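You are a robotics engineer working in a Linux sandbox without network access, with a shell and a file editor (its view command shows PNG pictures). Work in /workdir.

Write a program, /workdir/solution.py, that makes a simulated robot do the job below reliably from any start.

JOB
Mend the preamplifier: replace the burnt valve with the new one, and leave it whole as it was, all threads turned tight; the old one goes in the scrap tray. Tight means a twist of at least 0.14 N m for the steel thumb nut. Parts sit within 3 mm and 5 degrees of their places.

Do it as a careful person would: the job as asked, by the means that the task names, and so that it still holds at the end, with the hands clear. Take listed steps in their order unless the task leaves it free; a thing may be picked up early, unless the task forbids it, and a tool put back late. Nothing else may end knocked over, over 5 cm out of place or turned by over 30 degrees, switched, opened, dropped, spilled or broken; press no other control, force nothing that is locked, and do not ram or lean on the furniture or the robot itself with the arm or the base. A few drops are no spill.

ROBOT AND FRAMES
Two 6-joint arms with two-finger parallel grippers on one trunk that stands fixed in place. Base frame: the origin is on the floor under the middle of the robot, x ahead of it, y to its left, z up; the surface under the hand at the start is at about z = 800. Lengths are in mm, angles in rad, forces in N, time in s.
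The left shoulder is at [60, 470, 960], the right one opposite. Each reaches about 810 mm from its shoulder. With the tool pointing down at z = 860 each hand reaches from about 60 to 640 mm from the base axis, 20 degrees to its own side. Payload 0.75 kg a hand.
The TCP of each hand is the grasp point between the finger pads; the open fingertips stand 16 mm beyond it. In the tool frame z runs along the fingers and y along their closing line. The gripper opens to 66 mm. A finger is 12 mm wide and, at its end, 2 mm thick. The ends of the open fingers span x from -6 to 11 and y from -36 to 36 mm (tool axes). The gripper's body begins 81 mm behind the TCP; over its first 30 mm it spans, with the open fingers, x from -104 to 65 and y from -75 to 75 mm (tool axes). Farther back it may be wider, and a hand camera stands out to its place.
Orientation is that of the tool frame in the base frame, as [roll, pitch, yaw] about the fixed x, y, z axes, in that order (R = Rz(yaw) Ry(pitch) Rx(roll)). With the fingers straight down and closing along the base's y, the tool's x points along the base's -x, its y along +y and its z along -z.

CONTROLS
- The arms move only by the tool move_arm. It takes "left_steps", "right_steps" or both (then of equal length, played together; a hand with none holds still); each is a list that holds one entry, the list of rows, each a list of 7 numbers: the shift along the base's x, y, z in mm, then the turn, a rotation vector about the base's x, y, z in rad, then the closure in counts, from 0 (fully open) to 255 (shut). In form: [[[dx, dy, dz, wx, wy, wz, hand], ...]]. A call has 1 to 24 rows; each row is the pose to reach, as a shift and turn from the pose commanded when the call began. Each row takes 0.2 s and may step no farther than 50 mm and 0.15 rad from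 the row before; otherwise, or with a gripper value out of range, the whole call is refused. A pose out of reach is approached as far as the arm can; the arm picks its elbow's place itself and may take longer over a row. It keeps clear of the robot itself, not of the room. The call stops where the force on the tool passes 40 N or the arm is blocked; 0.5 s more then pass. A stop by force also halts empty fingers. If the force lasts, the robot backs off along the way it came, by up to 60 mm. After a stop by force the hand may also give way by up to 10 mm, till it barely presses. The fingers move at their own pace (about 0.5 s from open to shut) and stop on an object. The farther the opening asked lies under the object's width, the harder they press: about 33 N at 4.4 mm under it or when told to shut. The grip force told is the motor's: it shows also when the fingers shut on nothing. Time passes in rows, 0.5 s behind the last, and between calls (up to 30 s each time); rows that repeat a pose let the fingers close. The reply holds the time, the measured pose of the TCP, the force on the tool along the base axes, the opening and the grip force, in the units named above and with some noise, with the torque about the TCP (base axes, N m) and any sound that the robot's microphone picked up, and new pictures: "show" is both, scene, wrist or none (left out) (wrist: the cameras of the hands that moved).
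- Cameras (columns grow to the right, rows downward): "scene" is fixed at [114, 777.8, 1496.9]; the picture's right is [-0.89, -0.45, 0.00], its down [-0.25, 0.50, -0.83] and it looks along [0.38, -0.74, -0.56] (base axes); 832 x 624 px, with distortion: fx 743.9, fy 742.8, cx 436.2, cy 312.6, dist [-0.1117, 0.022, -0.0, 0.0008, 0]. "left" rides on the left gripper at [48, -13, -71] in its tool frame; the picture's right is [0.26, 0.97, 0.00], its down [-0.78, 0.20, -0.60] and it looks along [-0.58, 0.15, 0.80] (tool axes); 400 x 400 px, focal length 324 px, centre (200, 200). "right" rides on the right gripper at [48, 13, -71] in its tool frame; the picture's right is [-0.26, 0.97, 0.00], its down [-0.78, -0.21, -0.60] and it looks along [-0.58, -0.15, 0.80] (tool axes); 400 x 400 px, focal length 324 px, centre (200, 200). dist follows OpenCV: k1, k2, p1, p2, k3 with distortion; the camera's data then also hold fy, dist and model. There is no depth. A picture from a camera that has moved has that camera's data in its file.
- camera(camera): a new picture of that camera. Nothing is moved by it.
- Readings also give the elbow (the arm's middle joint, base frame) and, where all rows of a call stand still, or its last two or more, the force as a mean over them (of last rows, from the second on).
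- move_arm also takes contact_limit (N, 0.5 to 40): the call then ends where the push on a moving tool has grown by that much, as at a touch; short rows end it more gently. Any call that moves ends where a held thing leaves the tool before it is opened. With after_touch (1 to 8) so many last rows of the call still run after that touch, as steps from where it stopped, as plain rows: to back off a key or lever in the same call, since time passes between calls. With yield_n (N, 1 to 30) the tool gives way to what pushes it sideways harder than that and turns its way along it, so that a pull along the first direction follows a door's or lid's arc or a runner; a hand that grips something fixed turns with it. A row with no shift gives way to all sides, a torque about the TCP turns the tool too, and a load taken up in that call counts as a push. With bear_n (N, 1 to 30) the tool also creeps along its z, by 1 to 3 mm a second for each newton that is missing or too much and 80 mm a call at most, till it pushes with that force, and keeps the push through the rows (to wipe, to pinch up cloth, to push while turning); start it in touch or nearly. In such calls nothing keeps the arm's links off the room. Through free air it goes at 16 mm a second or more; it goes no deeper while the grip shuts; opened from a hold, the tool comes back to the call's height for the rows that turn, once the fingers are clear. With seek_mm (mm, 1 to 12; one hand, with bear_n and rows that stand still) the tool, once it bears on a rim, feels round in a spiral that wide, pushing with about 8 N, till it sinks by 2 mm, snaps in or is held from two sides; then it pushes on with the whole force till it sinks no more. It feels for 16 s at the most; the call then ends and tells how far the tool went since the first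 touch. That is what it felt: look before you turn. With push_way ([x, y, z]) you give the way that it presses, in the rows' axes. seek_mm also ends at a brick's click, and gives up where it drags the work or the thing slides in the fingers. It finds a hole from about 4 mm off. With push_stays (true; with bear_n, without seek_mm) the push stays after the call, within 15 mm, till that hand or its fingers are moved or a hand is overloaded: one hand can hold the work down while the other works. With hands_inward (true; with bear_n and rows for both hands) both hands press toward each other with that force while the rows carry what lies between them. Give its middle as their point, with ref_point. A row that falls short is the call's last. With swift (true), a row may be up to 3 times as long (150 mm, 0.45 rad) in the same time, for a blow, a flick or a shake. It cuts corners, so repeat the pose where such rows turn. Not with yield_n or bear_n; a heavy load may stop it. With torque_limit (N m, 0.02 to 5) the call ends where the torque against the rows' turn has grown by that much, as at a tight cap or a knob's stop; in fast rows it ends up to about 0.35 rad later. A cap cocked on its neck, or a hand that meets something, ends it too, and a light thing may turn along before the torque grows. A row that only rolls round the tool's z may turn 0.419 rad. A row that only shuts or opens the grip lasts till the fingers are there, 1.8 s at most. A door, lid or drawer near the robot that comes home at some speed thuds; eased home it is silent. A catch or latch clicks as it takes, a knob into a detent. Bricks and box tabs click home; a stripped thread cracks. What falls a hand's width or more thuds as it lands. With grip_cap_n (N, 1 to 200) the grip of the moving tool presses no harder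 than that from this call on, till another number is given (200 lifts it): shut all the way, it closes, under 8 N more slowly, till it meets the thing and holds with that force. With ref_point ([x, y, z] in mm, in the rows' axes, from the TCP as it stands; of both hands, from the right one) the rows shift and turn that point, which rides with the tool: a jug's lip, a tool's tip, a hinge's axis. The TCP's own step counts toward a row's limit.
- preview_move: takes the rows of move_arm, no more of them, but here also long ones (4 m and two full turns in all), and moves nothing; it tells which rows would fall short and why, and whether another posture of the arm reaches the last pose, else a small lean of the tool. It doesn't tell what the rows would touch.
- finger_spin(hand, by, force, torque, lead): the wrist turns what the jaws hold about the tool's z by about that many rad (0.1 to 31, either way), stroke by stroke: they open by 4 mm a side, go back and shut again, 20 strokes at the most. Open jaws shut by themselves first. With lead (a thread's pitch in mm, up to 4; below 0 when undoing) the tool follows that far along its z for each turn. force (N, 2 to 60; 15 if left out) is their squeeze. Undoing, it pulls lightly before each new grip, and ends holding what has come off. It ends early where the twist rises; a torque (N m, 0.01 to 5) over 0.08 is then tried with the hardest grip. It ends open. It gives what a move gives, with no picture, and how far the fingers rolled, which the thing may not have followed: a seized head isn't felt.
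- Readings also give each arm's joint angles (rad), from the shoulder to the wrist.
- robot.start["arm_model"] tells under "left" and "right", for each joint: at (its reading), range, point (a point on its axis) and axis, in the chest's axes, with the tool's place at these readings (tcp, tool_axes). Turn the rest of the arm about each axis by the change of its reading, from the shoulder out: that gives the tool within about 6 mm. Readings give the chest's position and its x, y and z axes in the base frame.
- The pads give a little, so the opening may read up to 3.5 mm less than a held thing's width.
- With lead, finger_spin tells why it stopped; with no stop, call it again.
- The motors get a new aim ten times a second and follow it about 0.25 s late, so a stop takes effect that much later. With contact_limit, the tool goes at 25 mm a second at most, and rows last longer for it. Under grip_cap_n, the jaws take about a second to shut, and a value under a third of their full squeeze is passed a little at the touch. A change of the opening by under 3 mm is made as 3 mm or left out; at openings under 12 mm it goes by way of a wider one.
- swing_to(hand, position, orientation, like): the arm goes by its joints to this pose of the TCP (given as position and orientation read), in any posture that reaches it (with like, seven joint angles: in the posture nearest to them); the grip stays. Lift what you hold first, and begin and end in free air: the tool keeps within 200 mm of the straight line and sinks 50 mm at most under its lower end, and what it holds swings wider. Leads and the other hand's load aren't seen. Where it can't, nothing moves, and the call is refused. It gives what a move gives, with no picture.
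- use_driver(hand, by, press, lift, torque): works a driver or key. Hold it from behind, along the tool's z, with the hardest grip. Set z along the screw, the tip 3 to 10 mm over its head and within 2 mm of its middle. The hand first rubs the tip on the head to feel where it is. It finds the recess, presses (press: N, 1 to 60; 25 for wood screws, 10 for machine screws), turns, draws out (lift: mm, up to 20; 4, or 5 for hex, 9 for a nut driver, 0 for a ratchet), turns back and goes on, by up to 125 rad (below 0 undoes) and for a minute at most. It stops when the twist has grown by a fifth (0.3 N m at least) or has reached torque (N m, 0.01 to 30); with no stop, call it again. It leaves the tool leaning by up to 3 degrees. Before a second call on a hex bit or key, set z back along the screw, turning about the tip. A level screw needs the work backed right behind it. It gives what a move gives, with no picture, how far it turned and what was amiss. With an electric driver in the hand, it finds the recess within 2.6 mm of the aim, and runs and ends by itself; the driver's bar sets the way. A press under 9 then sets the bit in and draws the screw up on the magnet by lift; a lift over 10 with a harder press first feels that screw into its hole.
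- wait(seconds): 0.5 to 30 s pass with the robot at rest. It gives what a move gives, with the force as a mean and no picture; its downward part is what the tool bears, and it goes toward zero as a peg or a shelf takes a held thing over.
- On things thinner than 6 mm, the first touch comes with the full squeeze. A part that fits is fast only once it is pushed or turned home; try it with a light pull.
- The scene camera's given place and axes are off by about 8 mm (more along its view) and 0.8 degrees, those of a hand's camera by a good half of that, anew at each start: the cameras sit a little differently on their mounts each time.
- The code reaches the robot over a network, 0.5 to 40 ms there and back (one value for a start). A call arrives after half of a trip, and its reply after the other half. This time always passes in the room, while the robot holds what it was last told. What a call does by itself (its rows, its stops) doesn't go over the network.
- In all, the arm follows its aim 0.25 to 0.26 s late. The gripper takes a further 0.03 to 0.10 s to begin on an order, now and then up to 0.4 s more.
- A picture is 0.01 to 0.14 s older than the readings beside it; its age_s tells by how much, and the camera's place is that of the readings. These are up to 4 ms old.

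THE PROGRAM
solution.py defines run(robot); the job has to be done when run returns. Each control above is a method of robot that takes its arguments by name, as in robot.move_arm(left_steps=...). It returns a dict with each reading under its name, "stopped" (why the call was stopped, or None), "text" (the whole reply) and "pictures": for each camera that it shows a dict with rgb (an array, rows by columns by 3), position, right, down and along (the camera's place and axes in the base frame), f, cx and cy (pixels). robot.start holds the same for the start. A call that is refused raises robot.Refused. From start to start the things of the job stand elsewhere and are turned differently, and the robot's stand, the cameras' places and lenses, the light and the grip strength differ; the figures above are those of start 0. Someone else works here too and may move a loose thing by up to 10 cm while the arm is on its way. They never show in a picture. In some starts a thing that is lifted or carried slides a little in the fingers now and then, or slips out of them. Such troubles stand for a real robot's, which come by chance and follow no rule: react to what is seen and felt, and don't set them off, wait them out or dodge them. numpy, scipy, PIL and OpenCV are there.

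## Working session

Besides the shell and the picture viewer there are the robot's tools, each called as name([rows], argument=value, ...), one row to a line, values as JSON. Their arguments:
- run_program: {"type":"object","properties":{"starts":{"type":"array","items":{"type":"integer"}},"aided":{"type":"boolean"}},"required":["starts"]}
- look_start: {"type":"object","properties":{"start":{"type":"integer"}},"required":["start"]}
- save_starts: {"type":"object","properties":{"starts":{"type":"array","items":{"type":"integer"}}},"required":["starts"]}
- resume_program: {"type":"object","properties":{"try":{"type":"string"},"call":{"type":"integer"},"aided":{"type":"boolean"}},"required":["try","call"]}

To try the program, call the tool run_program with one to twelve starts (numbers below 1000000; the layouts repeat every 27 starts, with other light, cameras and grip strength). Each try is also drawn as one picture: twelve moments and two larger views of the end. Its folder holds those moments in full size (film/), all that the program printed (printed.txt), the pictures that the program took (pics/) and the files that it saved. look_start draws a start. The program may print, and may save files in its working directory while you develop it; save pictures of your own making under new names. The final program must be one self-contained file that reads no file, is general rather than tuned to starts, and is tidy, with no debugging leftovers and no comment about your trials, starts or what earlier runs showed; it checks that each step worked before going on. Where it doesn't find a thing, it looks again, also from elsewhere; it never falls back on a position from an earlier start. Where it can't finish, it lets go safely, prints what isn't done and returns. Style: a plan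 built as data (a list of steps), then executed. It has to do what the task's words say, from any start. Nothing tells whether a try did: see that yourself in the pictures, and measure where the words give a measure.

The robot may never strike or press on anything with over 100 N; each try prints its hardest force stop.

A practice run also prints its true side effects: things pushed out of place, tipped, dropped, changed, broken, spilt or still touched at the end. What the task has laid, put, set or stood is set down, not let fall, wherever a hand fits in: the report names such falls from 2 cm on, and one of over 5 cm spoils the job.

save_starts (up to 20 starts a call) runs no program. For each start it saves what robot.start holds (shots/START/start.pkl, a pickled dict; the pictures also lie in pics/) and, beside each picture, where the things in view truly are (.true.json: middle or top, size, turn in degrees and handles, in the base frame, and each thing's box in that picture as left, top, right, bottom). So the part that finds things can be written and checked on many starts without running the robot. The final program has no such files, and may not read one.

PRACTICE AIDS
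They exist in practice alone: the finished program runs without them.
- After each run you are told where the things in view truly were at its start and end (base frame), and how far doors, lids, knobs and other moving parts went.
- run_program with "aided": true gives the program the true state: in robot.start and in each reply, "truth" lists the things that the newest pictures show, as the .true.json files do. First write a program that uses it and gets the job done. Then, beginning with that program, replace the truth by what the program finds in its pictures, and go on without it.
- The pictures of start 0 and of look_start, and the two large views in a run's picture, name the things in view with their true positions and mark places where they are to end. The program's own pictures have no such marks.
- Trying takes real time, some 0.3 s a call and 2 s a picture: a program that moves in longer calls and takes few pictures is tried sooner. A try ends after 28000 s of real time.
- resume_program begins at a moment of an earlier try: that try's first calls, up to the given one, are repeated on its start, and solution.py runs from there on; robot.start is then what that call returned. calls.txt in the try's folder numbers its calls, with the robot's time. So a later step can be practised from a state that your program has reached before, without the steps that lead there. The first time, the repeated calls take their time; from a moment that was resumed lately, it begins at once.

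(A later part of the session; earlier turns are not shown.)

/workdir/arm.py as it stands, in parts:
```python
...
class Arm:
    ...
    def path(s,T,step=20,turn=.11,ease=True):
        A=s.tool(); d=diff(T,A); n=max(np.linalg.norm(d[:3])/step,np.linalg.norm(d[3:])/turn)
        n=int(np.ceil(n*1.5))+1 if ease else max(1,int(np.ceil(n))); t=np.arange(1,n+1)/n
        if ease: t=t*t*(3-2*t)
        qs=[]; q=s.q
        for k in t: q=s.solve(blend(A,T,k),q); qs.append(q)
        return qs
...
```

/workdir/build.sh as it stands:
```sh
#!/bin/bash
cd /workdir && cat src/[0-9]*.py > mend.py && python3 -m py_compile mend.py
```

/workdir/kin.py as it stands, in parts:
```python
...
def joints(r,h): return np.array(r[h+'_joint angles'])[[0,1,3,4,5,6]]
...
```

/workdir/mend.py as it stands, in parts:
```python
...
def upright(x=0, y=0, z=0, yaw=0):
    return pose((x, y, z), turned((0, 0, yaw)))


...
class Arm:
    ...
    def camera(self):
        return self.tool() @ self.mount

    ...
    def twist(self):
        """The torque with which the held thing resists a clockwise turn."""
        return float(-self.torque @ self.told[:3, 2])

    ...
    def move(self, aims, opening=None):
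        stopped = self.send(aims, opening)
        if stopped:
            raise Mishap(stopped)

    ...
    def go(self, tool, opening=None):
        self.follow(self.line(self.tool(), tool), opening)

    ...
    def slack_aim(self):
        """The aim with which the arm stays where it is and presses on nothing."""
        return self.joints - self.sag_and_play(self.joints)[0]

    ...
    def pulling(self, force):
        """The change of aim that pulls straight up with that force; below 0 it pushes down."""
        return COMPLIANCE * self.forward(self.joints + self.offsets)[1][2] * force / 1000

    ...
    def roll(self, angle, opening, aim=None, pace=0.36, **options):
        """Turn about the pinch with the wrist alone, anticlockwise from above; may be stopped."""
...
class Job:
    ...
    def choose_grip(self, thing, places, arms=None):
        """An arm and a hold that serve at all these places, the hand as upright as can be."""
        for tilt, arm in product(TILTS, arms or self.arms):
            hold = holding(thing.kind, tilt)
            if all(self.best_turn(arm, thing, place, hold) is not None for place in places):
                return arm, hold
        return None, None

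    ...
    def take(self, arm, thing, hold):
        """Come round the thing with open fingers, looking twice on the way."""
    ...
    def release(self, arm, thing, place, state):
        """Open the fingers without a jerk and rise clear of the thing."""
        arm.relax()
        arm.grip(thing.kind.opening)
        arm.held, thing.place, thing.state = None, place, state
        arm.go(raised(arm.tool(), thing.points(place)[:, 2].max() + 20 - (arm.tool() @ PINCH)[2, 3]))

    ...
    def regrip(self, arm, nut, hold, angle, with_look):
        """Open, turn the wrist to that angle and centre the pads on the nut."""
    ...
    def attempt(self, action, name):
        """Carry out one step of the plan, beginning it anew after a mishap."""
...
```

```bash
cd /workdir; cat dev_solution.py; cat res.sh; sed -n 1,200p devrun.py; grep -n -i "twist\|tight" runs/069_start200/trace.txt | tail -20
```

```text
import sys; sys.path.insert(0,'/workdir')
def run(robot):
    import devrun
    devrun.run(robot,attempts=6)
#!/bin/bash
# usage: res.sh run step [until] ; prints the call to resume at
cd /workdir; ./build.sh
cat > solution.py <<F
import sys; sys.path.insert(0,'/workdir')
def run(robot):
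    import devrun
    devrun.run(robot,resume=('$1',$2),until=${3:-99},attempts=${4:-3})
F
grep "STEP $2 " runs/$1/trace.txt
"""Dev harness: traces the job, saves overlays and per-step states."""
import sys,pickle,os,time,traceback
import numpy as np,cv2
import mend as M
np.set_printoptions(precision=1,suppress=True,linewidth=220)
def six(d): return np.round(d*[1,1,1,57.3,57.3,57.3],1)
class Proxy:
    def __init__(s,robot,n=0): s._r=robot; s.n=n; s.start=robot.start; s.Refused=robot.Refused; s.last=robot.start; s.truth={}; s.pics=0; s.drop=None
    def __getattr__(s,k):
        f=getattr(s._r,k)
        def g(**kw):
            dropped=False
            if s.drop and k=='move_arm':
                key=next(n for n in kw if n.endswith('_steps')); rows=[list(r) for r in kw[key][0]]; kw[key]=[rows]
                if s.drop[0]<len(rows):
                    del rows[s.drop[0]+2:]
                    for row in rows[s.drop[0]:]: row[6]=float(s.drop[1])
                    rows+=[rows[-1]]*min(2,24-len(rows)); dropped=True; s.drop=None
                else: s.drop[0]-=len(rows)
            s.n+=1; r=f(**kw)
            if dropped: r['stopped']='DEV DROP'; JOB.busy[0].opening=66*(1-rows[-1][6]/255)
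            s.last={**s.last,**{k:v for k,v in r.items() if k!='pictures' or v}}
            if 'truth' in r and r.get('pictures'): s.truth=r['truth']
            for l in r['text'].split('\n'):
                if l.startswith(('heard','stopped')): log('   !',l[:170])
            return r
        return g
LOG=open('trace.txt','w'); P=None; JOB=None; LAST=[]
def log(*a):
    print(f"{P.n if P else 0:4d} {P.last['time_s'] if P else 0:5.0f}",*a,file=LOG,flush=True)
def overlay(view,shape,cam,tag):
    im=cv2.resize((255*(np.clip(np.exp(view.tone)-25,0,255)[...,::-1]/255.)**.65).astype(np.uint8),None,fx=2,fy=2,interpolation=cv2.INTER_CUBIC)
    o=M.Outline(view,shape,cam)
    if o.count:
        off,w=o.offsets(2)
        for p,d,ww in zip(o.pixels,off,w): cv2.circle(im,tuple(np.round(p*32-8).astype(int)),16,(0,255,0) if ww>0 and abs(d)<1 else (0,0,255),-1,cv2.LINE_AA,4)
    os.makedirs('ov',exist_ok=True); cv2.imwrite(f'ov/{P.n:04d}_{tag}.jpg',im,[1,85])
def tr(name):
    """True pose of the named thing relative to the chassis' socket (aided runs)."""
    T=P.truth if isinstance(P.truth,list) else P.truth.get('things',[])
    key={'left nut':'steel thumb nut','right nut':'steel thumb nut','guard':'valve guard','can':'screening can','tray':'scrap tray'}.get(name,name)
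    return [(t['centre'],t['yaw'],t['tilt']) for t in T if t['name']==key and 'centre' in t]
def held_error(arm):
    """True middle of the held thing less its estimate, in the amplifier's frame; and its true tilt."""
    T=tr(arm.held.name); C=tr('tall valve')
    if not T: return None
    if len(C)==2: ORIGIN[:]=[M.upright(*np.mean([c[0][:2] for c in C],0),0,np.radians(C[0][1]+90))]
    if not ORIGIN: return None
    k=arm.held.kind; est=M.moved(arm.tool()@arm.hold,(0,0,{14:7,17:8,60:30,53:26.5}[k.height]))
    t=min(T,key=lambda t:M.norm(M.moved(M.inv(ORIGIN[0]),t[0])-est)); return M.moved(M.inv(ORIGIN[0]),t[0])-est,t[2]
ORIGIN=[]; DROPS=[]
def true_mid(part):
    C=tr('tall valve')
    if len(C)==2: ORIGIN[:]=[M.upright(*np.mean([c[0][:2] for c in C],0),0,np.radians(C[0][1]+90))]
    return [(M.moved(M.inv(ORIGIN[0]),t[0]).round().tolist(),t[2]) for t in tr(part.name)] if ORIGIN else None
def keep(view,part,cam,ext,**more):
    arm=JOB.busy[0]
    pickle.dump(dict(n=P.n,cam=cam,name=part.name,pic=P.last['pictures'][arm.side],hidden=np.packbits(view.hidden),true=true_mid(part),**more),open(f'ov/{P.n:04d}.{ext}','wb'))
def wrap(cls,name,after):
    f=getattr(cls,name)
    def g(*a,**k):
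        pre=after(None,a,k,True); r=f(*a,**k); after(r,a,k,False,pre); return r
    setattr(cls,name,g)
def hooks():
    def sight(r,a,k,first,pre=None):
        if first: return a[0].tool()
        r=LAST[0]; log('  sight',a[0].side,round(r.support,2),r.count,six(M.between(a[0].tool(),pre)),'at',a[0].tool()[:3,3]); overlay(a[1],a[2],r.frame,'amp')
        pickle.dump(dict(n=P.n,side=a[0].side,cam=a[0].camera(),fit=r,hidden=np.packbits(a[1].hidden),pic=P.last['pictures'][a[0].side],mounted=[t.name for t in JOB.things.values() if t.state=='mounted']),open(f'ov/{P.n:04d}.amp','wb'))
    wrap(M.Arm,'sight',sight)
    def camera(r,a,k,first,pre=None):
        if not first: LAST[:]=[r]
    wrap(M,'fit_camera',camera)
    def slide(r,a,k,first,pre=None):
        if first: return
        arm=JOB.busy[0]; foot=M.upright(z=-arm.held.kind.pinch)
        log('  slide',f'{r.support:.2f} {six(M.between(M.inv(a[3])@r.frame@foot,foot))}','err',held_error(arm)); overlay(a[0],a[1],M.inv(r.frame)@a[2],'slide')
        pickle.dump(dict(n=P.n,mount=a[2],guess=a[3],name=arm.held.name,width=float(arm.width),pic=P.last['pictures'][arm.side],hidden=np.packbits(a[0].hidden),truth=P.truth,tool=arm.tool()),open(f'ov/{P.n:04d}.slide','wb'))
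    wrap(M,'fit_slide',slide)
    def thing(r,a,k,first,pre=None):
        if first: return
        if a[4]!=24: return
        d=M.between(r.frame,a[3]); log('  thing',round(r.support,2),r.count,six(d),'mid',a[1].middle(r.frame),'lean',round(M.lean_of(r.frame)*57.3),true_mid(a[1]) if a[1].state in ('lost','fallen') else '')
        overlay(a[0],a[1].shape,M.inv(r.frame)@a[2],'thing'+('B' if os.path.exists(f'ov/{P.n:04d}_thing.jpg') else ''))
        keep(a[0],a[1],a[2],'pkl' if not os.path.exists(f'ov/{P.n:04d}.pkl') else 'pklB',guess=a[3],frame=r.frame)
    wrap(M,'fit_part',thing)
    def joint(r,a,k,first,pre=None):
        if first: return
        log('  joint','sq' if len(a)>3 else '  ',len(a[0]),round(r.least,2),'mid',a[1].middle(r.frame),'z',np.round(r.frame[:3,2],2).tolist(),true_mid(a[1]))
        if not os.path.exists(f'ov/{P.n:04d}.joint'): keep(a[0][-1][0],a[1],a[0][-1][1],'joint',guess=a[2],frame=r.frame,k=len(a[0]),things=JOB.things)
    wrap(M,'fit_jointly',joint)
    def likely(r,a,k,first,pre=None):
        if first: return time.time()
        log('  likely',round(time.time()-pre,1),[(a[1].middle(p).round().tolist(),round(M.lean_of(p)*57.3)) for p in r[:1]],true_mid(a[1])); keep(a[0],a[1],a[2],'search',things=JOB.things)
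    wrap(M,'likely_places',likely)
    def rise(r,a,k,first,pre=None):
        if not first: log('  rise',r)
    wrap(M,'rise_seen',rise)
    def covered(r,a,k,first,pre=None):
        if not first: log('  covered',round(r,3))
    wrap(M,'share_covered',covered)
    follow0=M.Arm.follow
    def dropping(arm,path,opening=None):
        if arm.held and len(path)>8 and DROPS and DROPS[0][0]==arm.held.name and JOB.step>=DROPS[0][1] and M.norm(M.between(arm.tool(path[-1]),arm.tool())[:2])>60:
            P.drop=[max(1,int(DROPS.pop(0)[2]*len(path))),255*max(0,1-(arm.width+12)/66)]
        return follow0(arm,path,opening)
    M.Arm.follow=dropping
    def trim(r,a,k,first,pre=None):
        pt=a[2] if len(a)>2 else M.PINCH; e=six(M.between(a[0].tool()@pt,a[1]@pt))
        if first: return e,P.n
        if P.n>pre[1] and k.get('yaw_tolerance')!=1: log('  trim',pre[0],'->',e,P.n-pre[1],r)
    wrap(M.Arm,'trim',trim)
    def follow(r,a,k,first,pre=None):
        if first: return a[0].aim.copy(),a[0].joints.copy()
        arm=a[0]; pickle.dump(dict(n=P.n,side=arm.side,path=np.array(a[1]),aim0=pre[0],q0=pre[1],aim=arm.aim,q=arm.joints,load=arm.load(),held=arm.held and arm.held.name),open('follow.pkl','ab'))
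    wrap(M.Arm,'follow',follow)
    def send(r,a,k,first,pre=None):
        if first: return a[0].aim.copy(),a[0].joints.copy()
        arm=a[0]; pickle.dump(dict(n=P.n,side=arm.side,aims=np.array(a[1]),aim0=pre[0],q0=pre[1],aim=arm.aim,q=arm.joints,load=arm.load(),stop=r,width=float(arm.width),t=P.last['time_s']),open('send.pkl','ab'))
    wrap(M.Arm,'send',send)
    def pull(r,a,k,first,pre=None):
        if not first: log('  pull',a[2],(a[0].tool()@M.PINCH)[:3,3],a[0].force,a[0].width,'lifting',round(a[0].lifting(),1))
    wrap(M.Arm,'pull',pull)
    def roll(r,a,k,first,pre=None):
        if not first and a[2]==0: log('  roll',round(a[1],3),'STOP' if r else '',k.get('pace',''),(a[0].tool()@M.PINCH)[:3,3],a[0].force,'twist',round(a[0].twist(),2),a[0].width,'q6',round(a[0].joints[5],3))
    wrap(M.Arm,'roll',roll)
    def land(r,a,k,first,pre=None):
        if not first: log('  land',round(a[1],1),six(M.between(a[0].tool()@a[0].hold,a[0].held.seat))[:3] if a[0].held else '',a[0].force)
    wrap(M.Arm,'land',land)
    def touch(r,a,k,first,pre=None):
        if not first: log('  touch',round(r,1),six(M.between(M.inv(a[3])@a[1].tool()@a[1].hold,np.eye(4))),'seat',(a[1].tool()@a[1].hold)[:2,3]-a[2].seat[:2,3])
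    wrap(M.Job,'touch',touch)
    def mount(r,a,k,first,pre=None):
        if first: return a[0].mount
        log('  mount',six(M.between(a[0].mount,pre)))
    wrap(M.Arm,'fit_mount',mount)
    for n in 'take shut lift release set_down unscrew unplug hover enter settle screw_down tighten'.split():
        def step(r,a,k,first,pre=None,n=n):
            arm,t=a[1],a[2]
            if not first: log(' ',n,t.name,arm.side,'pinch',(arm.tool()@M.PINCH)[:3,3],'yaw',round(M.heading(-arm.tool()[:,0])*57.3),'tilt',round(np.degrees(np.arccos(-(arm.tool()@M.PINCH)[2,2]))),arm.force,arm.width,tr(t.name) if n in('set_down','take') else '')
        wrap(M.Job,n,step)
    def tray(r,a,k,first,pre=None):
        if not first: log('  tray',r[1],None if r[0] is None else (r[0][:3,3],round(M.heading(r[0][:,0])*57.3)),tr('tray'))
    wrap(M,'red_tray',tray)
    init=M.Mishap.__init__
    def mishap(s,*a): init(s,*a); log('MISHAP',*a)
    M.Mishap.__init__=mishap
def save(job,index):
    for a in job.arms: a.robot=None
    keep=[a.reply for a in job.arms]
    for a in job.arms: a.reply={'text':'','stopped':None}
    pickle.dump((P.n,index,job),open(f'state_{index}.pkl','wb'))
    for a,k in zip(job.arms,keep): a.robot=P; a.reply=k
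def run(robot,resume=None,until=99,script=None,attempts=3,drops=()):
    global P,JOB
    hooks(); index=0; DROPS[:]=drops
    if resume:
        n,index,job=pickle.load(open(f'/workdir/runs/{resume[0]}/state_{resume[1]}.pkl','rb')); P=Proxy(robot,n)
        for a in job.arms:
            a.robot=P; d=np.abs(np.delete(robot.start[a.side+'_joint angles'],2)-a.joints).max()
            if d>0.01: print('RESUME MISMATCH',a.side,round(d,3))
            if not hasattr(a,'extra_sag'): a.extra_sag,a.aim_doubt,a.friction=np.zeros(6),M.spread([1]*3,[.003]*3,[0.003]*6),np.full((2,6),.85)
        for t in job.things.values():
            if t.kind: t.kind=M.things_of_the_job()[t.name].kind; t.shape=t.kind.shape
        job.things['amplifier'].shape=M.chassis_shape(); job.tries=0; job.things.setdefault('stand',M.Thing('stand',M.stand_shape(),job.left.base)); job.things['bench'].shape=M.bench_shape()
    else: P=Proxy(robot); job=M.Job(P)
    JOB=job; M.ATTEMPTS=attempts; t0=time.time()
    try:
        if script: script(job); index=until=-1
        for i in range(index,min(until,len(M.PLAN))):
            job.step=i; save(job,i); log('STEP',i,*M.PLAN[i])
            if not job.attempt(*M.PLAN[i]):
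                print('NOT DONE',M.PLAN[i]); job.give_up(); break
        else: save(job,99); print('DONE')
    except Exception: print(traceback.format_exc()[-200:]); log(traceback.format_exc())
    print('calls',P.n,'time',P.last['time_s'],'real',round(time.time()-t0))
388: 681   985   roll -0.12  0.08 [ -1.6 -90.  951.4] [0.  1.  1.4] twist 0.03 21.4 q6 0.93
389: 682   986   roll -0.12  0.08 [ -1.5 -89.8 951.3] [-3.1  5.1  0. ] twist 0.04 21.4 q6 0.817
390: 683   987   roll -0.12  0.08 [ -1.5 -89.5 951.3] [-9.7 12.5  0.1] twist 0.06 21.2 q6 0.698
391: 684   988   roll -0.12  0.08 [ -1.4 -89.3 951. ] [ 12.8 -15.1  11.8] twist -0.0 21.0 q6 0.576
392: 685   992   roll -0.807  0.08 [ -0.3 -88.1 950.2] [ 11.9 -13.5  11.5] twist 0.24 20.5 q6 -0.206
394: 691   997   roll -0.03   [  0.7 -89.  949.9] [-14.3  16.5  -0.6] twist 0.2 19.4 q6 -0.011
395: 692   998   roll -0.014   [  0.9 -89.1 949.7] [ 13.5 -16.7  11.1] twist 0.24 19.4 q6 -0.021
396: 693   999   roll -0.01   [  0.6 -89.  949.9] [-13.2  15.8  -0.5] twist 0.21 19.5 q6 -0.033
397: 694   999   roll -0.013   [  0.7 -89.1 949.7] [ 12.  -14.5   9.3] twist 0.27 19.5 q6 -0.042
398: 695  1000   roll -0.007   [  0.8 -89.  949.7] [ 12.2 -16.6  11.1] twist 0.23 19.5 q6 -0.05
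399: 696  1001   roll -0.011   [  0.6 -89.  949.8] [ 1.1 -1.1  2.4] twist 0.25 19.5 q6 -0.064
400: 697  1002   roll -0.009   [  0.8 -89.1 949.7] [  8.1 -10.6   7.2] twist 0.26 19.5 q6 -0.072
401: 698  1002   roll -0.008   [  0.8 -89.1 949.7] [  6.5 -10.2   7. ] twist 0.26 19.5 q6 -0.079
402: 699  1003   roll -0.008   [  0.8 -89.  949.8] [ 11.7 -15.4   9.8] twist 0.29 19.5 q6 -0.083
403: 700  1004   roll -0.005   [  0.8 -89.1 949.7] [ 12.3 -15.6  10.3] twist 0.26 19.5 q6 -0.089
404: 701  1004   roll -0.008   [  0.8 -89.1 949.6] [ 13.4 -15.6  11. ] twist 0.26 19.5 q6 -0.094
405: 702  1005   roll -0.008   [  0.7 -89.  949.6] [ 12.5 -17.3  10.9] twist 0.24 19.5 q6 -0.106
406: 703  1006   roll -0.01   [  0.8 -89.1 949.6] [ 13.5 -16.8  10. ] twist 0.3 19.5 q6 -0.11
407: 704  1007   roll -0.004   [  0.7 -89.  949.6] [ 12.7 -15.9  10.9] twist 0.31 19.5 q6 -0.113
408: 704  1007   tighten right nut left pinch [  0.7 -89.  949.6] yaw -58 tilt 9 [ 12.7 -15.9  10.9] 19.5 
```

```bash
cd /workdir; cp mend.py final_070.py
cat > undo_test.py <<'E'
"""Dev: measure how hard the nuts are to undo."""
import numpy as np, mend as M
class R:
    def __init__(s,r):
        s.r=r; s.Refused=r.Refused
        a=r.camera(camera='left'); b=r.camera(camera='right'); w=r.wait(seconds=0.5)
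        s.start={**r.start,**a,**b,**w,'pictures':{**a['pictures'],**b['pictures']}}
        s.start.setdefault('chest position',[0.1,0,959.9])
    def __getattr__(s,k): return getattr(s.r,k)
def run(robot):
    job=M.Job(R(robot))
    job.things['burnt valve'].state='scrapped'
    job.left.go(job.left.base@M.upright(290,200,1110)@M.DOWNWARD)
    assert job.attempt('find_work','amplifier')
    for name in ('left nut','right nut'):
        nut=job.things[name]
        arm,hold=job.choose_grip(nut,[nut.place])
        job.take(arm,nut,hold); job.regrip(arm,nut,hold,0,True)
        arm.move([arm.slack_aim()+arm.pulling(-3)],0)
        out=[]
        for step in [0.004]*16+[0.02]*8+[0.08]*8:
            arm.roll(step,0); out.append((arm.joints[5]*arm.sign,-arm.twist()))
        out=np.array(out); out[:,0]-=out[0,0]
        print(name,' '.join(f'{q:.2f}:{t:.2f}' for q,t in out))
        sm=np.convolve(out[:,1],np.ones(3)/3,'valid')
        print('  peak',round(sm.max(),3),'free',round(out[-4:,1].mean(),3),'net',round(sm.max()-out[-4:,1].mean(),3))
        job.release(arm,nut,nut.seat,'mounted')
E
cat > solution.py <<'E'
import sys; sys.path.insert(0,'/workdir')
def run(robot):
    import undo_test
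    undo_test.run(robot)
E
for s in $(seq 300 311); do tail -1 runs/070_start$s/calls.txt; done
```

```text
569 859.4 s move_arm
639 947.1 s move_arm
759 1050.5 s move_arm
668 979.9 s move_arm
636 940.0 s move_arm
641 955.8 s move_arm
626 904.0 s move_arm
628 912.1 s move_arm
786 1144.4 s move_arm
768 1125.5 s move_arm
696 1011.9 s move_arm
665 1003.1 s move_arm
```

resume_program(try="070_start300", call=569)

```text
start 300: the program ran to its end; ended at 999 s after 133 calls; force stops 0; side effects: none; picture: runs/071_start300/film.png
truly, at the start (base frame, mm): valve guard middle [440.0, 215.0, 933.0], turned -90.0 degrees; tall valve middle [440.0, 265.0, 898.0], turned -90.0 degrees; tall valve middle [440.0, 165.0, 898.0], turned -90.0 degrees; new valve middle [360.0, 5.0, 846.0], turned 90.0 degrees; screening can middle [440.0, 215.0, 891.0], turned -90.0 degrees; steel thumb nut middle [440.0, 305.0, 949.0], turned -90.0 degrees; steel thumb nut middle [440.0, 125.0, 949.0], turned -90.0 degrees; scrap tray top [469.0, -9.0, 819.0], turned -19.0 degrees; preamplifier chassis middle [464.0, 215.0, 884.0], turned -90.0 degrees; repair board middle [430.0, 245.0, 813.0], turned -90.0 degrees; map sheet middle [400.0, -480.0, 800.0], its own corners [[505.0, -331.0, 800.0], [295.0, -331.0, 800.0], [295.0, -628.0, 800.0], [505.0, -628.0, 800.0]], 100% lying open; preamplifier leaflet middle [697.0, 364.0, 933.0], turned -89.0 degrees
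truly, at the end (base frame, mm): valve guard middle [439.0, 217.0, 933.0], turned -91.0 degrees; tall valve middle [441.0, 266.0, 898.0], turned -91.0 degrees; tall valve middle [439.0, 166.0, 898.0], turned -91.0 degrees; screening can middle [440.0, 216.0, 891.0], turned -92.0 degrees; steel thumb nut middle [442.0, 306.0, 949.0], turned 4.0 degrees; steel thumb nut middle [438.0, 126.0, 949.0], turned 21.0 degrees; burnt valve middle [474.0, -10.0, 829.0], turned 16.0 degrees; scrap tray top [469.0, -9.0, 819.0], turned -19.0 degrees; preamplifier chassis middle [464.0, 216.0, 884.0], turned -91.0 degrees; repair board middle [430.0, 245.0, 813.0], turned -90.0 degrees; scrap tray middle [469.0, -9.0, 828.0], turned -19.0 degrees; map sheet middle [400.0, -480.0, 800.0], its own corners [[505.0, -331.0, 800.0], [295.0, -331.0, 800.0], [295.0, -628.0, 800.0], [505.0, -628.0, 800.0]], 100% lying open; preamplifier leaflet middle [697.0, 364.0, 933.0], turned -89.0 degrees; booklet middle [650.0, -210.0, 803.0], turned -97.0 degrees; booklet middle [650.0, -210.0, 801.0], turned -86.0 degrees
left nut 0.00:0.04 0.00:0.06 0.00:0.09 0.00:0.06 0.00:0.17 0.00:0.15 0.00:0.26 0.01:0.18 0.01:0.19 0.02:0.12 0.03:0.17 0.03:0.17 0.03:0.13 0.03:0.20 0.04:0.17 0.04:0.21 0.06:0.20 0.09:0.15 0.10:0.16 0.12:0.14 0.15:0.03 0.17:0.13 0.20:0.04 0.21:0.06 0.28:0.18 0.34:0.32 0.43:0.28 0.52:0.18 0.60:0.13 0.69:0.03 0.77:0.07 0.85:0.06
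  peak 0.263 free 0.074 net 0.189
right nut 0.00:0.03 0.00:0.06 0.00:0.06 0.00:0.16 0.00:0.16 0.00:0.14 0.01:0.22 0.01:0.22 0.01:0.27 0.01:0.20 0.02:0.22 0.02:0.27 0.03:0.31 0.03:0.24 0.03:0.20 0.04:0.22 0.05:0.26 0.08:0.22 0.10:0.27 0.12:0.21 0.14:0.19 0.16:0.16 0.19:0.14 0.20:0.16 0.29:0.10 0.37:0.09 0.45:0.07 0.54:0.05 0.62:0.07 0.70:0.04 0.78:0.02 0.86:0.05
  peak 0.273 free 0.045 net 0.228
```

```bash
cd /workdir; cat solution.py; cmp mend.py final_070.py && cmp mend.py runs/070_start300/solution.py && echo "mend.py = the program of run 070"; ls runs | tail -3
```

```text
import sys; sys.path.insert(0,'/workdir')
def run(robot):
    import undo_test
    undo_test.run(robot)
mend.py = the program of run 070
070_start310
070_start311
071_start300
```

resume_program(try="070_start308", call=786)

```text
start 308: the program ran to its end; ended at 1280 s after 128 calls; force stops 0; side effects: none; picture: runs/072_start308/film.png
truly, at the start (base frame, mm): valve guard middle [440.0, 115.0, 933.0], turned -90.0 degrees; tall valve middle [440.0, 165.0, 898.0], turned -90.0 degrees; tall valve middle [440.0, 65.0, 898.0], turned -90.0 degrees; new valve middle [360.0, -95.0, 846.0], turned 90.0 degrees; screening can middle [440.0, 115.0, 891.0], turned -90.0 degrees; steel thumb nut middle [440.0, 205.0, 949.0], turned -90.0 degrees; steel thumb nut middle [440.0, 25.0, 949.0], turned -90.0 degrees; burnt valve middle [440.0, 115.0, 889.0], turned -90.0 degrees; scrap tray top [450.0, -100.0, 819.0], turned -20.0 degrees; scrap tray middle [450.0, -100.0, 828.0], turned -20.0 degrees; preamplifier chassis middle [464.0, 115.0, 884.0], turned -90.0 degrees; repair board middle [430.0, 145.0, 813.0], turned -90.0 degrees
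truly, at the end (base frame, mm): valve guard middle [445.0, 111.0, 933.0], turned -88.0 degrees; tall valve middle [444.0, 160.0, 898.0], turned -88.0 degrees; tall valve middle [447.0, 60.0, 898.0], turned -88.0 degrees; screening can middle [446.0, 110.0, 891.0], turned -91.0 degrees; steel thumb nut middle [443.0, 200.0, 949.0], turned 30.0 degrees; steel thumb nut middle [449.0, 20.0, 949.0], turned 111.0 degrees; burnt valve middle [452.0, -110.0, 829.0], turned 44.0 degrees; scrap tray top [450.0, -100.0, 819.0], turned -20.0 degrees; preamplifier chassis middle [470.0, 111.0, 884.0], turned -88.0 degrees; scrap tray middle [450.0, -100.0, 828.0], turned -20.0 degrees; repair board middle [430.0, 145.0, 813.0], turned -90.0 degrees; preamplifier leaflet middle [688.0, 248.0, 933.0], turned -91.0 degrees; map sheet middle [400.0, -580.0, 800.0], its own corners [[505.0, -431.0, 800.0], [295.0, -431.0, 800.0], [295.0, -728.0, 800.0], [505.0, -728.0, 800.0]], 100% lying open; booklet middle [650.0, -310.0, 803.0], turned -97.0 degrees; booklet middle [650.0, -310.0, 801.0], turned -86.0 degrees
left nut 0.00:0.02 -0.00:0.03 -0.00:0.19 0.00:0.15 0.00:0.12 0.00:0.17 0.01:0.19 0.01:0.23 0.01:0.18 0.01:0.19 0.02:0.29 0.02:0.27 0.02:0.21 0.04:0.25 0.04:0.17 0.05:0.22 0.06:0.26 0.08:0.22 0.10:0.22 0.12:0.17 0.15:0.19 0.16:0.18 0.19:0.13 0.21:0.13 0.29:0.05 0.38:0.05 0.46:0.02 0.53:0.06 0.62:0.04 0.70:0.01 0.78:0.06 0.86:0.02
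  peak 0.258 free 0.033 net 0.226
right nut 0.00:0.04 0.00:0.05 0.00:0.02 0.01:0.03 0.01:0.08 0.01:0.02 0.02:-0.01 0.03:0.05 0.03:0.03 0.03:0.05 0.03:-0.02 0.04:0.05 0.04:0.01 0.05:0.04 0.05:0.02 0.06:-0.01 0.08:0.08 0.09:-0.01 0.12:0.03 0.13:0.08 0.15:0.18 0.16:0.14 0.18:0.15 0.19:0.30 0.27:0.32 0.36:0.28 0.43:0.30 0.52:0.22 0.60:0.16 0.69:0.15 0.77:0.16 0.85:0.11
  peak 0.3 free 0.144 net 0.156
```

resume_program(try="070_start309", call=768)

```text
start 309: the program ran to its end; ended at 1270 s after 136 calls; force stops 0; side effects: none; picture: runs/073_start309/film.png
truly, at the start (base frame, mm): valve guard middle [390.0, 115.0, 933.0], turned -90.0 degrees; tall valve middle [390.0, 165.0, 898.0], turned -90.0 degrees; tall valve middle [390.0, 65.0, 898.0], turned -90.0 degrees; new valve middle [310.0, -95.0, 846.0], turned 90.0 degrees; screening can middle [390.0, 115.0, 891.0], turned -90.0 degrees; steel thumb nut middle [390.0, 205.0, 949.0], turned -90.0 degrees; steel thumb nut middle [390.0, 25.0, 949.0], turned -90.0 degrees; scrap tray top [417.0, -103.0, 819.0], turned 114.0 degrees; preamplifier chassis middle [414.0, 115.0, 884.0], turned -90.0 degrees; scrap tray middle [417.0, -103.0, 828.0], turned 114.0 degrees; repair board middle [380.0, 145.0, 813.0], turned -90.0 degrees; preamplifier leaflet middle [630.0, 280.0, 933.0], turned -90.0 degrees
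truly, at the end (base frame, mm): valve guard middle [387.0, 113.0, 933.0], turned -88.0 degrees; tall valve middle [386.0, 163.0, 898.0], turned -88.0 degrees; tall valve middle [390.0, 63.0, 898.0], turned -88.0 degrees; screening can middle [388.0, 113.0, 891.0], turned -89.0 degrees; steel thumb nut middle [385.0, 203.0, 949.0], turned -57.0 degrees; steel thumb nut middle [391.0, 23.0, 949.0], turned -117.0 degrees; burnt valve middle [422.0, -111.0, 829.0], turned -123.0 degrees; preamplifier chassis middle [412.0, 114.0, 884.0], turned -88.0 degrees; scrap tray middle [417.0, -103.0, 828.0], turned 114.0 degrees; repair board middle [380.0, 145.0, 813.0], turned -90.0 degrees; preamplifier leaflet middle [630.0, 280.0, 933.0], turned -90.0 degrees; map sheet middle [350.0, -580.0, 800.0], its own corners [[455.0, -431.0, 800.0], [245.0, -431.0, 800.0], [245.0, -728.0, 800.0], [455.0, -728.0, 800.0]], 100% lying open; booklet middle [600.0, -310.0, 803.0], turned -97.0 degrees; booklet middle [600.0, -310.0, 801.0], turned -86.0 degrees; box tag middle [600.0, -460.0, 800.0], turned -86.0 degrees
left nut 0.00:0.01 0.00:-0.03 0.00:0.08 0.00:0.06 0.00:0.03 0.00:0.13 0.00:0.11 0.01:0.25 0.01:0.19 0.01:0.18 0.01:0.19 0.01:0.18 0.02:0.23 0.02:0.27 0.03:0.24 0.03:0.20 0.05:0.22 0.07:0.24 0.09:0.29 0.10:0.29 0.13:0.21 0.15:0.24 0.17:0.17 0.19:0.17 0.28:0.12 0.36:0.11 0.45:0.11 0.54:-0.01 0.61:-0.01 0.69:0.02 0.77:0.01 0.86:-0.01
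  peak 0.27 free 0.006 net 0.263
right nut 0.00:0.08 0.00:0.06 0.00:0.18 0.00:0.15 0.00:0.10 0.00:0.22 0.01:0.21 0.01:0.25 0.01:0.22 0.01:0.20 0.02:0.29 0.02:0.28 0.03:0.26 0.03:0.21 0.04:0.28 0.04:0.25 0.06:0.28 0.08:0.20 0.10:0.26 0.12:0.23 0.14:0.23 0.17:0.17 0.19:0.17 0.21:0.15 0.29:0.12 0.37:0.07 0.46:0.10 0.54:0.02 0.62:0.02 0.70:0.08 0.78:0.05 0.86:0.06
  peak 0.275 free 0.054 net 0.221
```

resume_program(try="070_start311", call=665)

```text
start 311: the program ran to its end; ended at 1147 s after 134 calls; force stops 0; side effects: none; picture: runs/074_start311/film.png
truly, at the start (base frame, mm): valve guard middle [440.0, 165.0, 933.0], turned -90.0 degrees; tall valve middle [440.0, 215.0, 898.0], turned -90.0 degrees; tall valve middle [440.0, 115.0, 898.0], turned -90.0 degrees; new valve middle [360.0, -45.0, 846.0], turned 90.0 degrees; screening can middle [440.0, 165.0, 891.0], turned -90.0 degrees; steel thumb nut middle [440.0, 255.0, 949.0], turned -90.0 degrees; steel thumb nut middle [440.0, 75.0, 949.0], turned -90.0 degrees; scrap tray top [490.0, -55.0, 819.0], turned 90.0 degrees; preamplifier chassis middle [464.0, 165.0, 884.0], turned -90.0 degrees; repair board middle [430.0, 195.0, 813.0], turned -90.0 degrees; scrap tray middle [490.0, -55.0, 828.0], turned 90.0 degrees
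truly, at the end (base frame, mm): valve guard middle [436.0, 167.0, 933.0], turned -92.0 degrees; tall valve middle [438.0, 216.0, 898.0], turned -92.0 degrees; tall valve middle [435.0, 116.0, 898.0], turned -92.0 degrees; screening can middle [437.0, 166.0, 891.0], turned -93.0 degrees; steel thumb nut middle [440.0, 256.0, 949.0], turned -4.0 degrees; steel thumb nut middle [434.0, 76.0, 949.0], turned 14.0 degrees; preamplifier chassis middle [461.0, 166.0, 884.0], turned -92.0 degrees; repair board middle [430.0, 195.0, 813.0], turned -90.0 degrees; scrap tray middle [490.0, -55.0, 828.0], turned 90.0 degrees; map sheet middle [400.0, -530.0, 800.0], its own corners [[505.0, -381.0, 800.0], [295.0, -381.0, 800.0], [295.0, -678.0, 800.0], [505.0, -678.0, 800.0]], 100% lying open; preamplifier leaflet middle [684.0, 336.0, 933.0], turned -90.0 degrees; booklet middle [650.0, -260.0, 803.0], turned -97.0 degrees; booklet middle [650.0, -260.0, 801.0], turned -86.0 degrees
left nut 0.00:0.04 0.00:0.05 0.00:0.08 0.00:0.09 0.01:0.15 0.01:0.14 0.01:0.09 0.02:0.06 0.03:0.09 0.03:0.08 0.03:0.12 0.03:0.07 0.04:0.10 0.04:0.13 0.05:0.11 0.05:0.10 0.08:0.07 0.09:0.05 0.12:0.06 0.15:0.04 0.16:0.04 0.18:-0.01 0.20:0.00 0.23:-0.04 0.29:0.15 0.35:0.28 0.44:0.19 0.53:0.13 0.62:0.11 0.70:0.04 0.78:0.01 0.86:0.04
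  peak 0.206 free 0.046 net 0.16
right nut 0.00:0.05 0.00:0.07 0.00:0.14 0.00:0.13 0.00:0.14 0.01:0.23 0.01:0.20 0.01:0.25 0.01:0.19 0.02:0.23 0.02:0.23 0.02:0.24 0.03:0.21 0.03:0.26 0.03:0.21 0.04:0.22 0.06:0.23 0.08:0.23 0.10:0.23 0.12:0.18 0.15:0.21 0.16:0.20 0.19:0.15 0.21:0.14 0.30:0.09 0.38:0.08 0.46:0.05 0.54:0.05 0.62:0.05 0.70:0.01 0.78:0.02 0.87:0.03
  peak 0.237 free 0.03 net 0.207
```

resume_program(try="070_start301", call=639)

```text
start 301: the program ran to its end; ended at 1088 s after 130 calls; force stops 0; side effects: none; picture: runs/075_start301/film.png
truly, at the start (base frame, mm): valve guard middle [440.0, 165.0, 933.0], turned -90.0 degrees; tall valve middle [440.0, 215.0, 898.0], turned -90.0 degrees; tall valve middle [440.0, 115.0, 898.0], turned -90.0 degrees; new valve middle [360.0, -45.0, 846.0], turned 90.0 degrees; screening can middle [440.0, 165.0, 891.0], turned -90.0 degrees; steel thumb nut middle [440.0, 255.0, 949.0], turned -90.0 degrees; steel thumb nut middle [440.0, 75.0, 949.0], turned -90.0 degrees; scrap tray top [461.0, -28.0, 819.0], turned 97.0 degrees; scrap tray middle [461.0, -28.0, 828.0], turned 97.0 degrees; preamplifier chassis middle [464.0, 165.0, 884.0], turned -90.0 degrees; repair board middle [430.0, 195.0, 813.0], turned -90.0 degrees
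truly, at the end (base frame, mm): valve guard middle [430.0, 170.0, 933.0], turned -90.0 degrees; tall valve middle [431.0, 219.0, 898.0], turned -90.0 degrees; tall valve middle [431.0, 119.0, 898.0], turned -90.0 degrees; screening can middle [431.0, 169.0, 891.0], turned -91.0 degrees; steel thumb nut middle [432.0, 259.0, 949.0], turned 42.0 degrees; steel thumb nut middle [431.0, 79.0, 949.0], turned -154.0 degrees; burnt valve middle [447.0, -21.0, 829.0], turned -105.0 degrees; preamplifier chassis middle [456.0, 169.0, 884.0], turned -90.0 degrees; scrap tray middle [461.0, -28.0, 828.0], turned 97.0 degrees; repair board middle [430.0, 195.0, 813.0], turned -90.0 degrees; map sheet middle [400.0, -530.0, 800.0], its own corners [[505.0, -381.0, 800.0], [295.0, -381.0, 800.0], [295.0, -678.0, 800.0], [505.0, -678.0, 800.0]], 100% lying open; preamplifier leaflet middle [683.0, 330.0, 933.0], turned -90.0 degrees; booklet middle [650.0, -260.0, 803.0], turned -97.0 degrees; booklet middle [650.0, -260.0, 801.0], turned -86.0 degrees
left nut 0.00:-0.05 0.00:-0.02 0.00:0.04 0.00:0.03 0.01:-0.00 0.02:0.05 0.02:0.03 0.03:-0.04 0.03:-0.04 0.03:-0.02 0.04:0.00 0.05:-0.01 0.05:-0.03 0.05:-0.00 0.05:-0.02 0.06:0.07 0.07:0.12 0.08:0.12 0.10:0.16 0.11:0.23 0.13:0.30 0.14:0.30 0.16:0.31 0.19:0.26 0.28:0.20 0.37:0.11 0.45:0.09 0.54:0.07 0.62:0.06 0.69:0.06 0.78:0.03 0.85:0.05
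  peak 0.3 free 0.049 net 0.251
right nut 0.00:0.01 0.00:0.08 0.00:0.11 0.00:0.07 0.00:0.15 0.01:0.14 0.01:0.16 0.01:0.12 0.02:0.23 0.02:0.21 0.02:0.24 0.03:0.16 0.03:0.16 0.04:0.23 0.04:0.20 0.04:0.11 0.06:0.23 0.08:0.17 0.10:0.22 0.12:0.16 0.15:0.14 0.17:0.13 0.20:0.07 0.21:0.10 0.31:-0.04 0.37:0.13 0.44:0.25 0.53:0.17 0.61:0.12 0.69:0.06 0.78:0.07 0.86:0.07
  peak 0.229 free 0.082 net 0.147
```

resume_program(try="070_start302", call=759)

```text
start 302: the program ran to its end; ended at 1190 s after 132 calls; force stops 0; side effects: none; picture: runs/076_start302/film.png
truly, at the start (base frame, mm): valve guard middle [390.0, 115.0, 933.0], turned -90.0 degrees; tall valve middle [390.0, 165.0, 898.0], turned -90.0 degrees; tall valve middle [390.0, 65.0, 898.0], turned -90.0 degrees; new valve middle [310.0, -95.0, 846.0], turned 90.0 degrees; screening can middle [390.0, 115.0, 891.0], turned -90.0 degrees; steel thumb nut middle [390.0, 205.0, 949.0], turned -90.0 degrees; steel thumb nut middle [390.0, 25.0, 949.0], turned -90.0 degrees; burnt valve middle [390.0, 115.0, 889.0], turned -90.0 degrees; scrap tray top [410.0, -80.0, 819.0], turned 77.0 degrees; preamplifier chassis middle [414.0, 115.0, 884.0], turned -90.0 degrees; repair board middle [380.0, 145.0, 813.0], turned -90.0 degrees; scrap tray middle [410.0, -80.0, 828.0], turned 77.0 degrees; preamplifier leaflet middle [646.0, 247.0, 933.0], turned -92.0 degrees
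truly, at the end (base frame, mm): valve guard middle [379.0, 121.0, 933.0], turned -91.0 degrees; tall valve middle [381.0, 170.0, 898.0], turned -91.0 degrees; tall valve middle [380.0, 70.0, 898.0], turned -91.0 degrees; screening can middle [380.0, 120.0, 891.0], turned -91.0 degrees; steel thumb nut middle [381.0, 210.0, 949.0], turned 22.0 degrees; steel thumb nut middle [379.0, 30.0, 949.0], turned -136.0 degrees; burnt valve middle [408.0, -85.0, 829.0], turned -123.0 degrees; scrap tray top [410.0, -80.0, 819.0], turned 77.0 degrees; preamplifier chassis middle [405.0, 120.0, 884.0], turned -91.0 degrees; scrap tray middle [410.0, -80.0, 828.0], turned 77.0 degrees; repair board middle [380.0, 145.0, 813.0], turned -90.0 degrees; preamplifier leaflet middle [646.0, 247.0, 933.0], turned -92.0 degrees; map sheet middle [350.0, -580.0, 800.0], its own corners [[455.0, -431.0, 800.0], [245.0, -431.0, 800.0], [245.0, -728.0, 800.0], [455.0, -728.0, 800.0]], 100% lying open; booklet middle [600.0, -310.0, 803.0], turned -97.0 degrees; booklet middle [600.0, -310.0, 801.0], turned -86.0 degrees; box tag middle [600.0, -460.0, 800.0], turned -86.0 degrees
left nut 0.00:0.00 0.00:0.09 0.00:0.12 0.00:0.16 0.00:0.10 0.00:0.15 0.01:0.17 0.01:0.22 0.01:0.18 0.01:0.22 0.02:0.22 0.02:0.24 0.02:0.21 0.03:0.23 0.03:0.30 0.04:0.22 0.05:0.32 0.08:0.21 0.09:0.21 0.11:0.26 0.14:0.18 0.16:0.18 0.19:0.15 0.20:0.14 0.29:0.10 0.38:0.02 0.45:0.09 0.54:-0.00 0.61:0.00 0.69:0.04 0.78:0.05 0.86:0.07
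  peak 0.281 free 0.042 net 0.239
right nut 0.00:0.01 0.00:0.11 0.00:0.10 0.00:0.16 0.00:0.14 0.01:0.16 0.01:0.25 0.01:0.21 0.02:0.21 0.02:0.17 0.02:0.28 0.02:0.21 0.03:0.23 0.03:0.23 0.04:0.23 0.04:0.22 0.06:0.21 0.09:0.22 0.10:0.18 0.13:0.17 0.14:0.22 0.17:0.14 0.19:0.15 0.21:0.16 0.30:0.09 0.37:0.08 0.46:0.08 0.54:0.11 0.62:0.06 0.70:0.02 0.78:0.02 0.86:0.05
  peak 0.242 free 0.034 net 0.208
```

resume_program(try="070_start303", call=668)

```text
start 303: the program ran to its end; ended at 1120 s after 129 calls; force stops 0; side effects: none; picture: runs/077_start303/film.png
truly, at the start (base frame, mm): valve guard middle [390.0, 65.0, 933.0], turned -90.0 degrees; tall valve middle [390.0, 115.0, 898.0], turned -90.0 degrees; tall valve middle [390.0, 15.0, 898.0], turned -90.0 degrees; new valve middle [310.0, -145.0, 846.0], turned 90.0 degrees; screening can middle [390.0, 65.0, 891.0], turned -90.0 degrees; steel thumb nut middle [390.0, 155.0, 949.0], turned -90.0 degrees; burnt valve middle [390.0, 65.0, 889.0], turned -90.0 degrees; scrap tray top [405.0, -128.0, 819.0], turned -164.0 degrees; scrap tray middle [405.0, -128.0, 828.0], turned -164.0 degrees; preamplifier chassis middle [414.0, 65.0, 884.0], turned -90.0 degrees; repair board middle [380.0, 95.0, 813.0], turned -90.0 degrees; preamplifier leaflet middle [647.0, 218.0, 933.0], turned -93.0 degrees
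truly, at the end (base frame, mm): valve guard middle [390.0, 65.0, 933.0], turned -91.0 degrees; tall valve middle [391.0, 115.0, 898.0], turned -91.0 degrees; tall valve middle [390.0, 14.0, 898.0], turned -91.0 degrees; screening can middle [391.0, 65.0, 891.0], turned -91.0 degrees; steel thumb nut middle [391.0, 155.0, 949.0], turned 26.0 degrees; steel thumb nut middle [390.0, -25.0, 949.0], turned -12.0 degrees; preamplifier chassis middle [415.0, 64.0, 884.0], turned -91.0 degrees; scrap tray middle [405.0, -128.0, 828.0], turned -164.0 degrees; repair board middle [380.0, 95.0, 813.0], turned -90.0 degrees; preamplifier leaflet middle [647.0, 218.0, 933.0], turned -93.0 degrees; booklet middle [600.0, -360.0, 803.0], turned -97.0 degrees; booklet middle [600.0, -360.0, 801.0], turned -86.0 degrees; loan card middle [580.0, 500.0, 801.0], turned -180.0 degrees
left nut 0.00:-0.00 0.00:-0.02 0.00:-0.03 0.00:0.05 0.00:0.07 0.01:0.05 0.02:0.04 0.02:0.06 0.02:0.04 0.02:0.06 0.03:0.07 0.03:0.03 0.04:0.04 0.05:-0.01 0.05:-0.00 0.05:-0.03 0.07:-0.00 0.09:0.09 0.10:0.09 0.12:0.19 0.13:0.23 0.15:0.24 0.17:0.27 0.19:0.24 0.28:0.18 0.36:0.14 0.45:0.10 0.53:0.02 0.61:0.03 0.69:-0.01 0.77:0.05 0.85:0.05
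  peak 0.248 free 0.03 net 0.218
right nut 0.00:-0.03 -0.00:0.05 -0.00:0.06 0.00:0.12 0.01:0.12 0.01:0.09 0.01:0.22 0.01:0.16 0.01:0.21 0.02:0.15 0.02:0.19 0.02:0.18 0.03:0.15 0.04:0.16 0.04:0.15 0.04:0.20 0.06:0.18 0.09:0.16 0.11:0.17 0.13:0.09 0.15:0.09 0.17:0.08 0.20:0.02 0.21:0.05 0.28:0.15 0.35:0.32 0.43:0.25 0.52:0.18 0.60:0.13 0.69:0.08 0.77:0.13 0.85:0.09
  peak 0.25 free 0.108 net 0.141
```

resume_program(try="070_start304", call=636)

```text
start 304: the program ran to its end; ended at 1084 s after 132 calls; force stops 0; side effects: none; picture: runs/078_start304/film.png
truly, at the start (base frame, mm): valve guard middle [440.0, 165.0, 933.0], turned -90.0 degrees; tall valve middle [440.0, 215.0, 898.0], turned -90.0 degrees; tall valve middle [440.0, 115.0, 898.0], turned -90.0 degrees; screening can middle [440.0, 165.0, 891.0], turned -90.0 degrees; steel thumb nut middle [440.0, 255.0, 949.0], turned -90.0 degrees; steel thumb nut middle [440.0, 75.0, 949.0], turned -90.0 degrees; scrap tray top [490.0, -55.0, 819.0], turned 90.0 degrees; preamplifier chassis middle [464.0, 165.0, 884.0], turned -90.0 degrees; repair board middle [430.0, 195.0, 813.0], turned -90.0 degrees; map sheet middle [400.0, -530.0, 800.0], its own corners [[505.0, -381.0, 800.0], [295.0, -381.0, 800.0], [295.0, -678.0, 800.0], [505.0, -678.0, 800.0]], 100% lying open; scrap tray middle [490.0, -55.0, 828.0], turned 90.0 degrees
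truly, at the end (base frame, mm): valve guard middle [436.0, 167.0, 933.0], turned -91.0 degrees; tall valve middle [438.0, 217.0, 898.0], turned -91.0 degrees; tall valve middle [436.0, 117.0, 898.0], turned -91.0 degrees; screening can middle [437.0, 167.0, 891.0], turned -92.0 degrees; steel thumb nut middle [439.0, 257.0, 949.0], turned -5.0 degrees; steel thumb nut middle [435.0, 77.0, 949.0], turned 15.0 degrees; burnt valve middle [493.0, -49.0, 829.0], turned 32.0 degrees; preamplifier chassis middle [462.0, 166.0, 884.0], turned -91.0 degrees; repair board middle [430.0, 195.0, 813.0], turned -90.0 degrees; scrap tray middle [490.0, -55.0, 828.0], turned 90.0 degrees; map sheet middle [400.0, -530.0, 800.0], its own corners [[505.0, -381.0, 800.0], [295.0, -381.0, 800.0], [295.0, -678.0, 800.0], [505.0, -678.0, 800.0]], 100% lying open; preamplifier leaflet middle [680.0, 330.0, 933.0], turned -90.0 degrees; booklet middle [650.0, -260.0, 803.0], turned -97.0 degrees; booklet middle [650.0, -260.0, 801.0], turned -86.0 degrees
left nut 0.00:-0.04 0.00:-0.05 0.00:0.03 0.00:0.08 0.00:0.06 0.01:0.14 0.01:0.11 0.01:0.18 0.01:0.18 0.01:0.19 0.02:0.18 0.02:0.16 0.03:0.20 0.03:0.16 0.03:0.18 0.04:0.16 0.06:0.21 0.08:0.18 0.11:0.12 0.13:0.06 0.15:0.04 0.17:0.09 0.19:0.09 0.22:-0.04 0.29:0.04 0.35:0.30 0.42:0.28 0.52:0.16 0.60:0.13 0.70:0.03 0.77:0.07 0.85:0.09
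  peak 0.246 free 0.081 net 0.165
right nut 0.00:0.02 -0.00:0.06 -0.00:0.10 0.00:0.07 0.00:0.19 0.00:0.15 0.01:0.19 0.01:0.25 0.01:0.21 0.01:0.22 0.02:0.25 0.02:0.25 0.02:0.24 0.03:0.24 0.03:0.28 0.03:0.26 0.05:0.27 0.07:0.27 0.10:0.23 0.12:0.20 0.14:0.17 0.16:0.25 0.18:0.17 0.21:0.16 0.29:0.11 0.38:0.09 0.45:0.03 0.54:0.01 0.62:0.03 0.70:0.06 0.78:0.06 0.85:0.04
  peak 0.268 free 0.049 net 0.22
```

resume_program(try="070_start305", call=641)

```text
start 305: the program ran to its end; ended at 1090 s after 124 calls; force stops 0; side effects: none; picture: runs/079_start305/film.png
truly, at the start (base frame, mm): valve guard middle [390.0, 215.0, 933.0], turned -90.0 degrees; tall valve middle [390.0, 265.0, 898.0], turned -90.0 degrees; tall valve middle [390.0, 165.0, 898.0], turned -90.0 degrees; new valve middle [310.0, 5.0, 846.0], turned 90.0 degrees; screening can middle [390.0, 215.0, 891.0], turned -90.0 degrees; steel thumb nut middle [390.0, 305.0, 949.0], turned -90.0 degrees; steel thumb nut middle [390.0, 125.0, 949.0], turned -90.0 degrees; burnt valve middle [390.0, 215.0, 889.0], turned -90.0 degrees; scrap tray top [440.0, -5.0, 819.0], turned 90.0 degrees; preamplifier chassis middle [414.0, 215.0, 884.0], turned -90.0 degrees; repair board middle [380.0, 245.0, 813.0], turned -90.0 degrees; map sheet middle [350.0, -480.0, 800.0], its own corners [[455.0, -331.0, 800.0], [245.0, -331.0, 800.0], [245.0, -628.0, 800.0], [455.0, -628.0, 800.0]], 100% lying open; preamplifier leaflet middle [648.0, 356.0, 933.0], turned -95.0 degrees; scrap tray middle [440.0, -5.0, 828.0], turned 90.0 degrees; magnifying glass middle [585.0, -565.0, 809.0], turned 177.0 degrees
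truly, at the end (base frame, mm): valve guard middle [380.0, 219.0, 933.0], turned -89.0 degrees; tall valve middle [381.0, 268.0, 898.0], turned -89.0 degrees; tall valve middle [382.0, 168.0, 898.0], turned -89.0 degrees; screening can middle [381.0, 218.0, 891.0], turned -90.0 degrees; steel thumb nut middle [380.0, 308.0, 949.0], turned 36.0 degrees; steel thumb nut middle [382.0, 128.0, 949.0], turned -119.0 degrees; burnt valve middle [434.0, -13.0, 829.0], turned -152.0 degrees; scrap tray top [440.0, -5.0, 819.0], turned 90.0 degrees; preamplifier chassis middle [406.0, 218.0, 884.0], turned -89.0 degrees; repair board middle [380.0, 245.0, 813.0], turned -90.0 degrees; scrap tray middle [440.0, -5.0, 828.0], turned 90.0 degrees; map sheet middle [350.0, -480.0, 800.0], its own corners [[455.0, -331.0, 800.0], [245.0, -331.0, 800.0], [245.0, -628.0, 800.0], [455.0, -628.0, 800.0]], 100% lying open; preamplifier leaflet middle [648.0, 356.0, 933.0], turned -95.0 degrees; magnifying glass middle [585.0, -565.0, 809.0], turned 177.0 degrees; booklet middle [600.0, -210.0, 803.0], turned -97.0 degrees; booklet middle [600.0, -210.0, 801.0], turned -86.0 degrees
left nut 0.00:0.00 -0.00:0.05 -0.00:0.09 0.00:0.18 0.00:0.15 0.00:0.15 0.01:0.18 0.01:0.19 0.01:0.19 0.01:0.22 0.02:0.21 0.02:0.16 0.02:0.19 0.03:0.25 0.03:0.20 0.04:0.18 0.06:0.22 0.07:0.23 0.10:0.22 0.12:0.18 0.14:0.19 0.16:0.14 0.19:0.14 0.20:0.11 0.30:0.06 0.38:0.05 0.46:0.02 0.54:-0.02 0.62:0.02 0.70:-0.01 0.78:-0.01 0.86:0.01
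  peak 0.221 free 0.004 net 0.217
right nut 0.00:0.07 0.00:0.07 0.00:0.14 0.00:0.16 0.00:0.16 0.01:0.15 0.01:0.25 0.01:0.17 0.02:0.26 0.02:0.24 0.02:0.25 0.02:0.20 0.03:0.29 0.03:0.27 0.04:0.25 0.05:0.18 0.06:0.22 0.08:0.23 0.11:0.16 0.13:0.22 0.15:0.15 0.17:0.23 0.20:0.11 0.22:0.11 0.30:0.13 0.38:0.05 0.46:0.02 0.55:0.02 0.62:0.03 0.70:0.04 0.79:0.01 0.87:0.03
  peak 0.27 free 0.026 net 0.243
```

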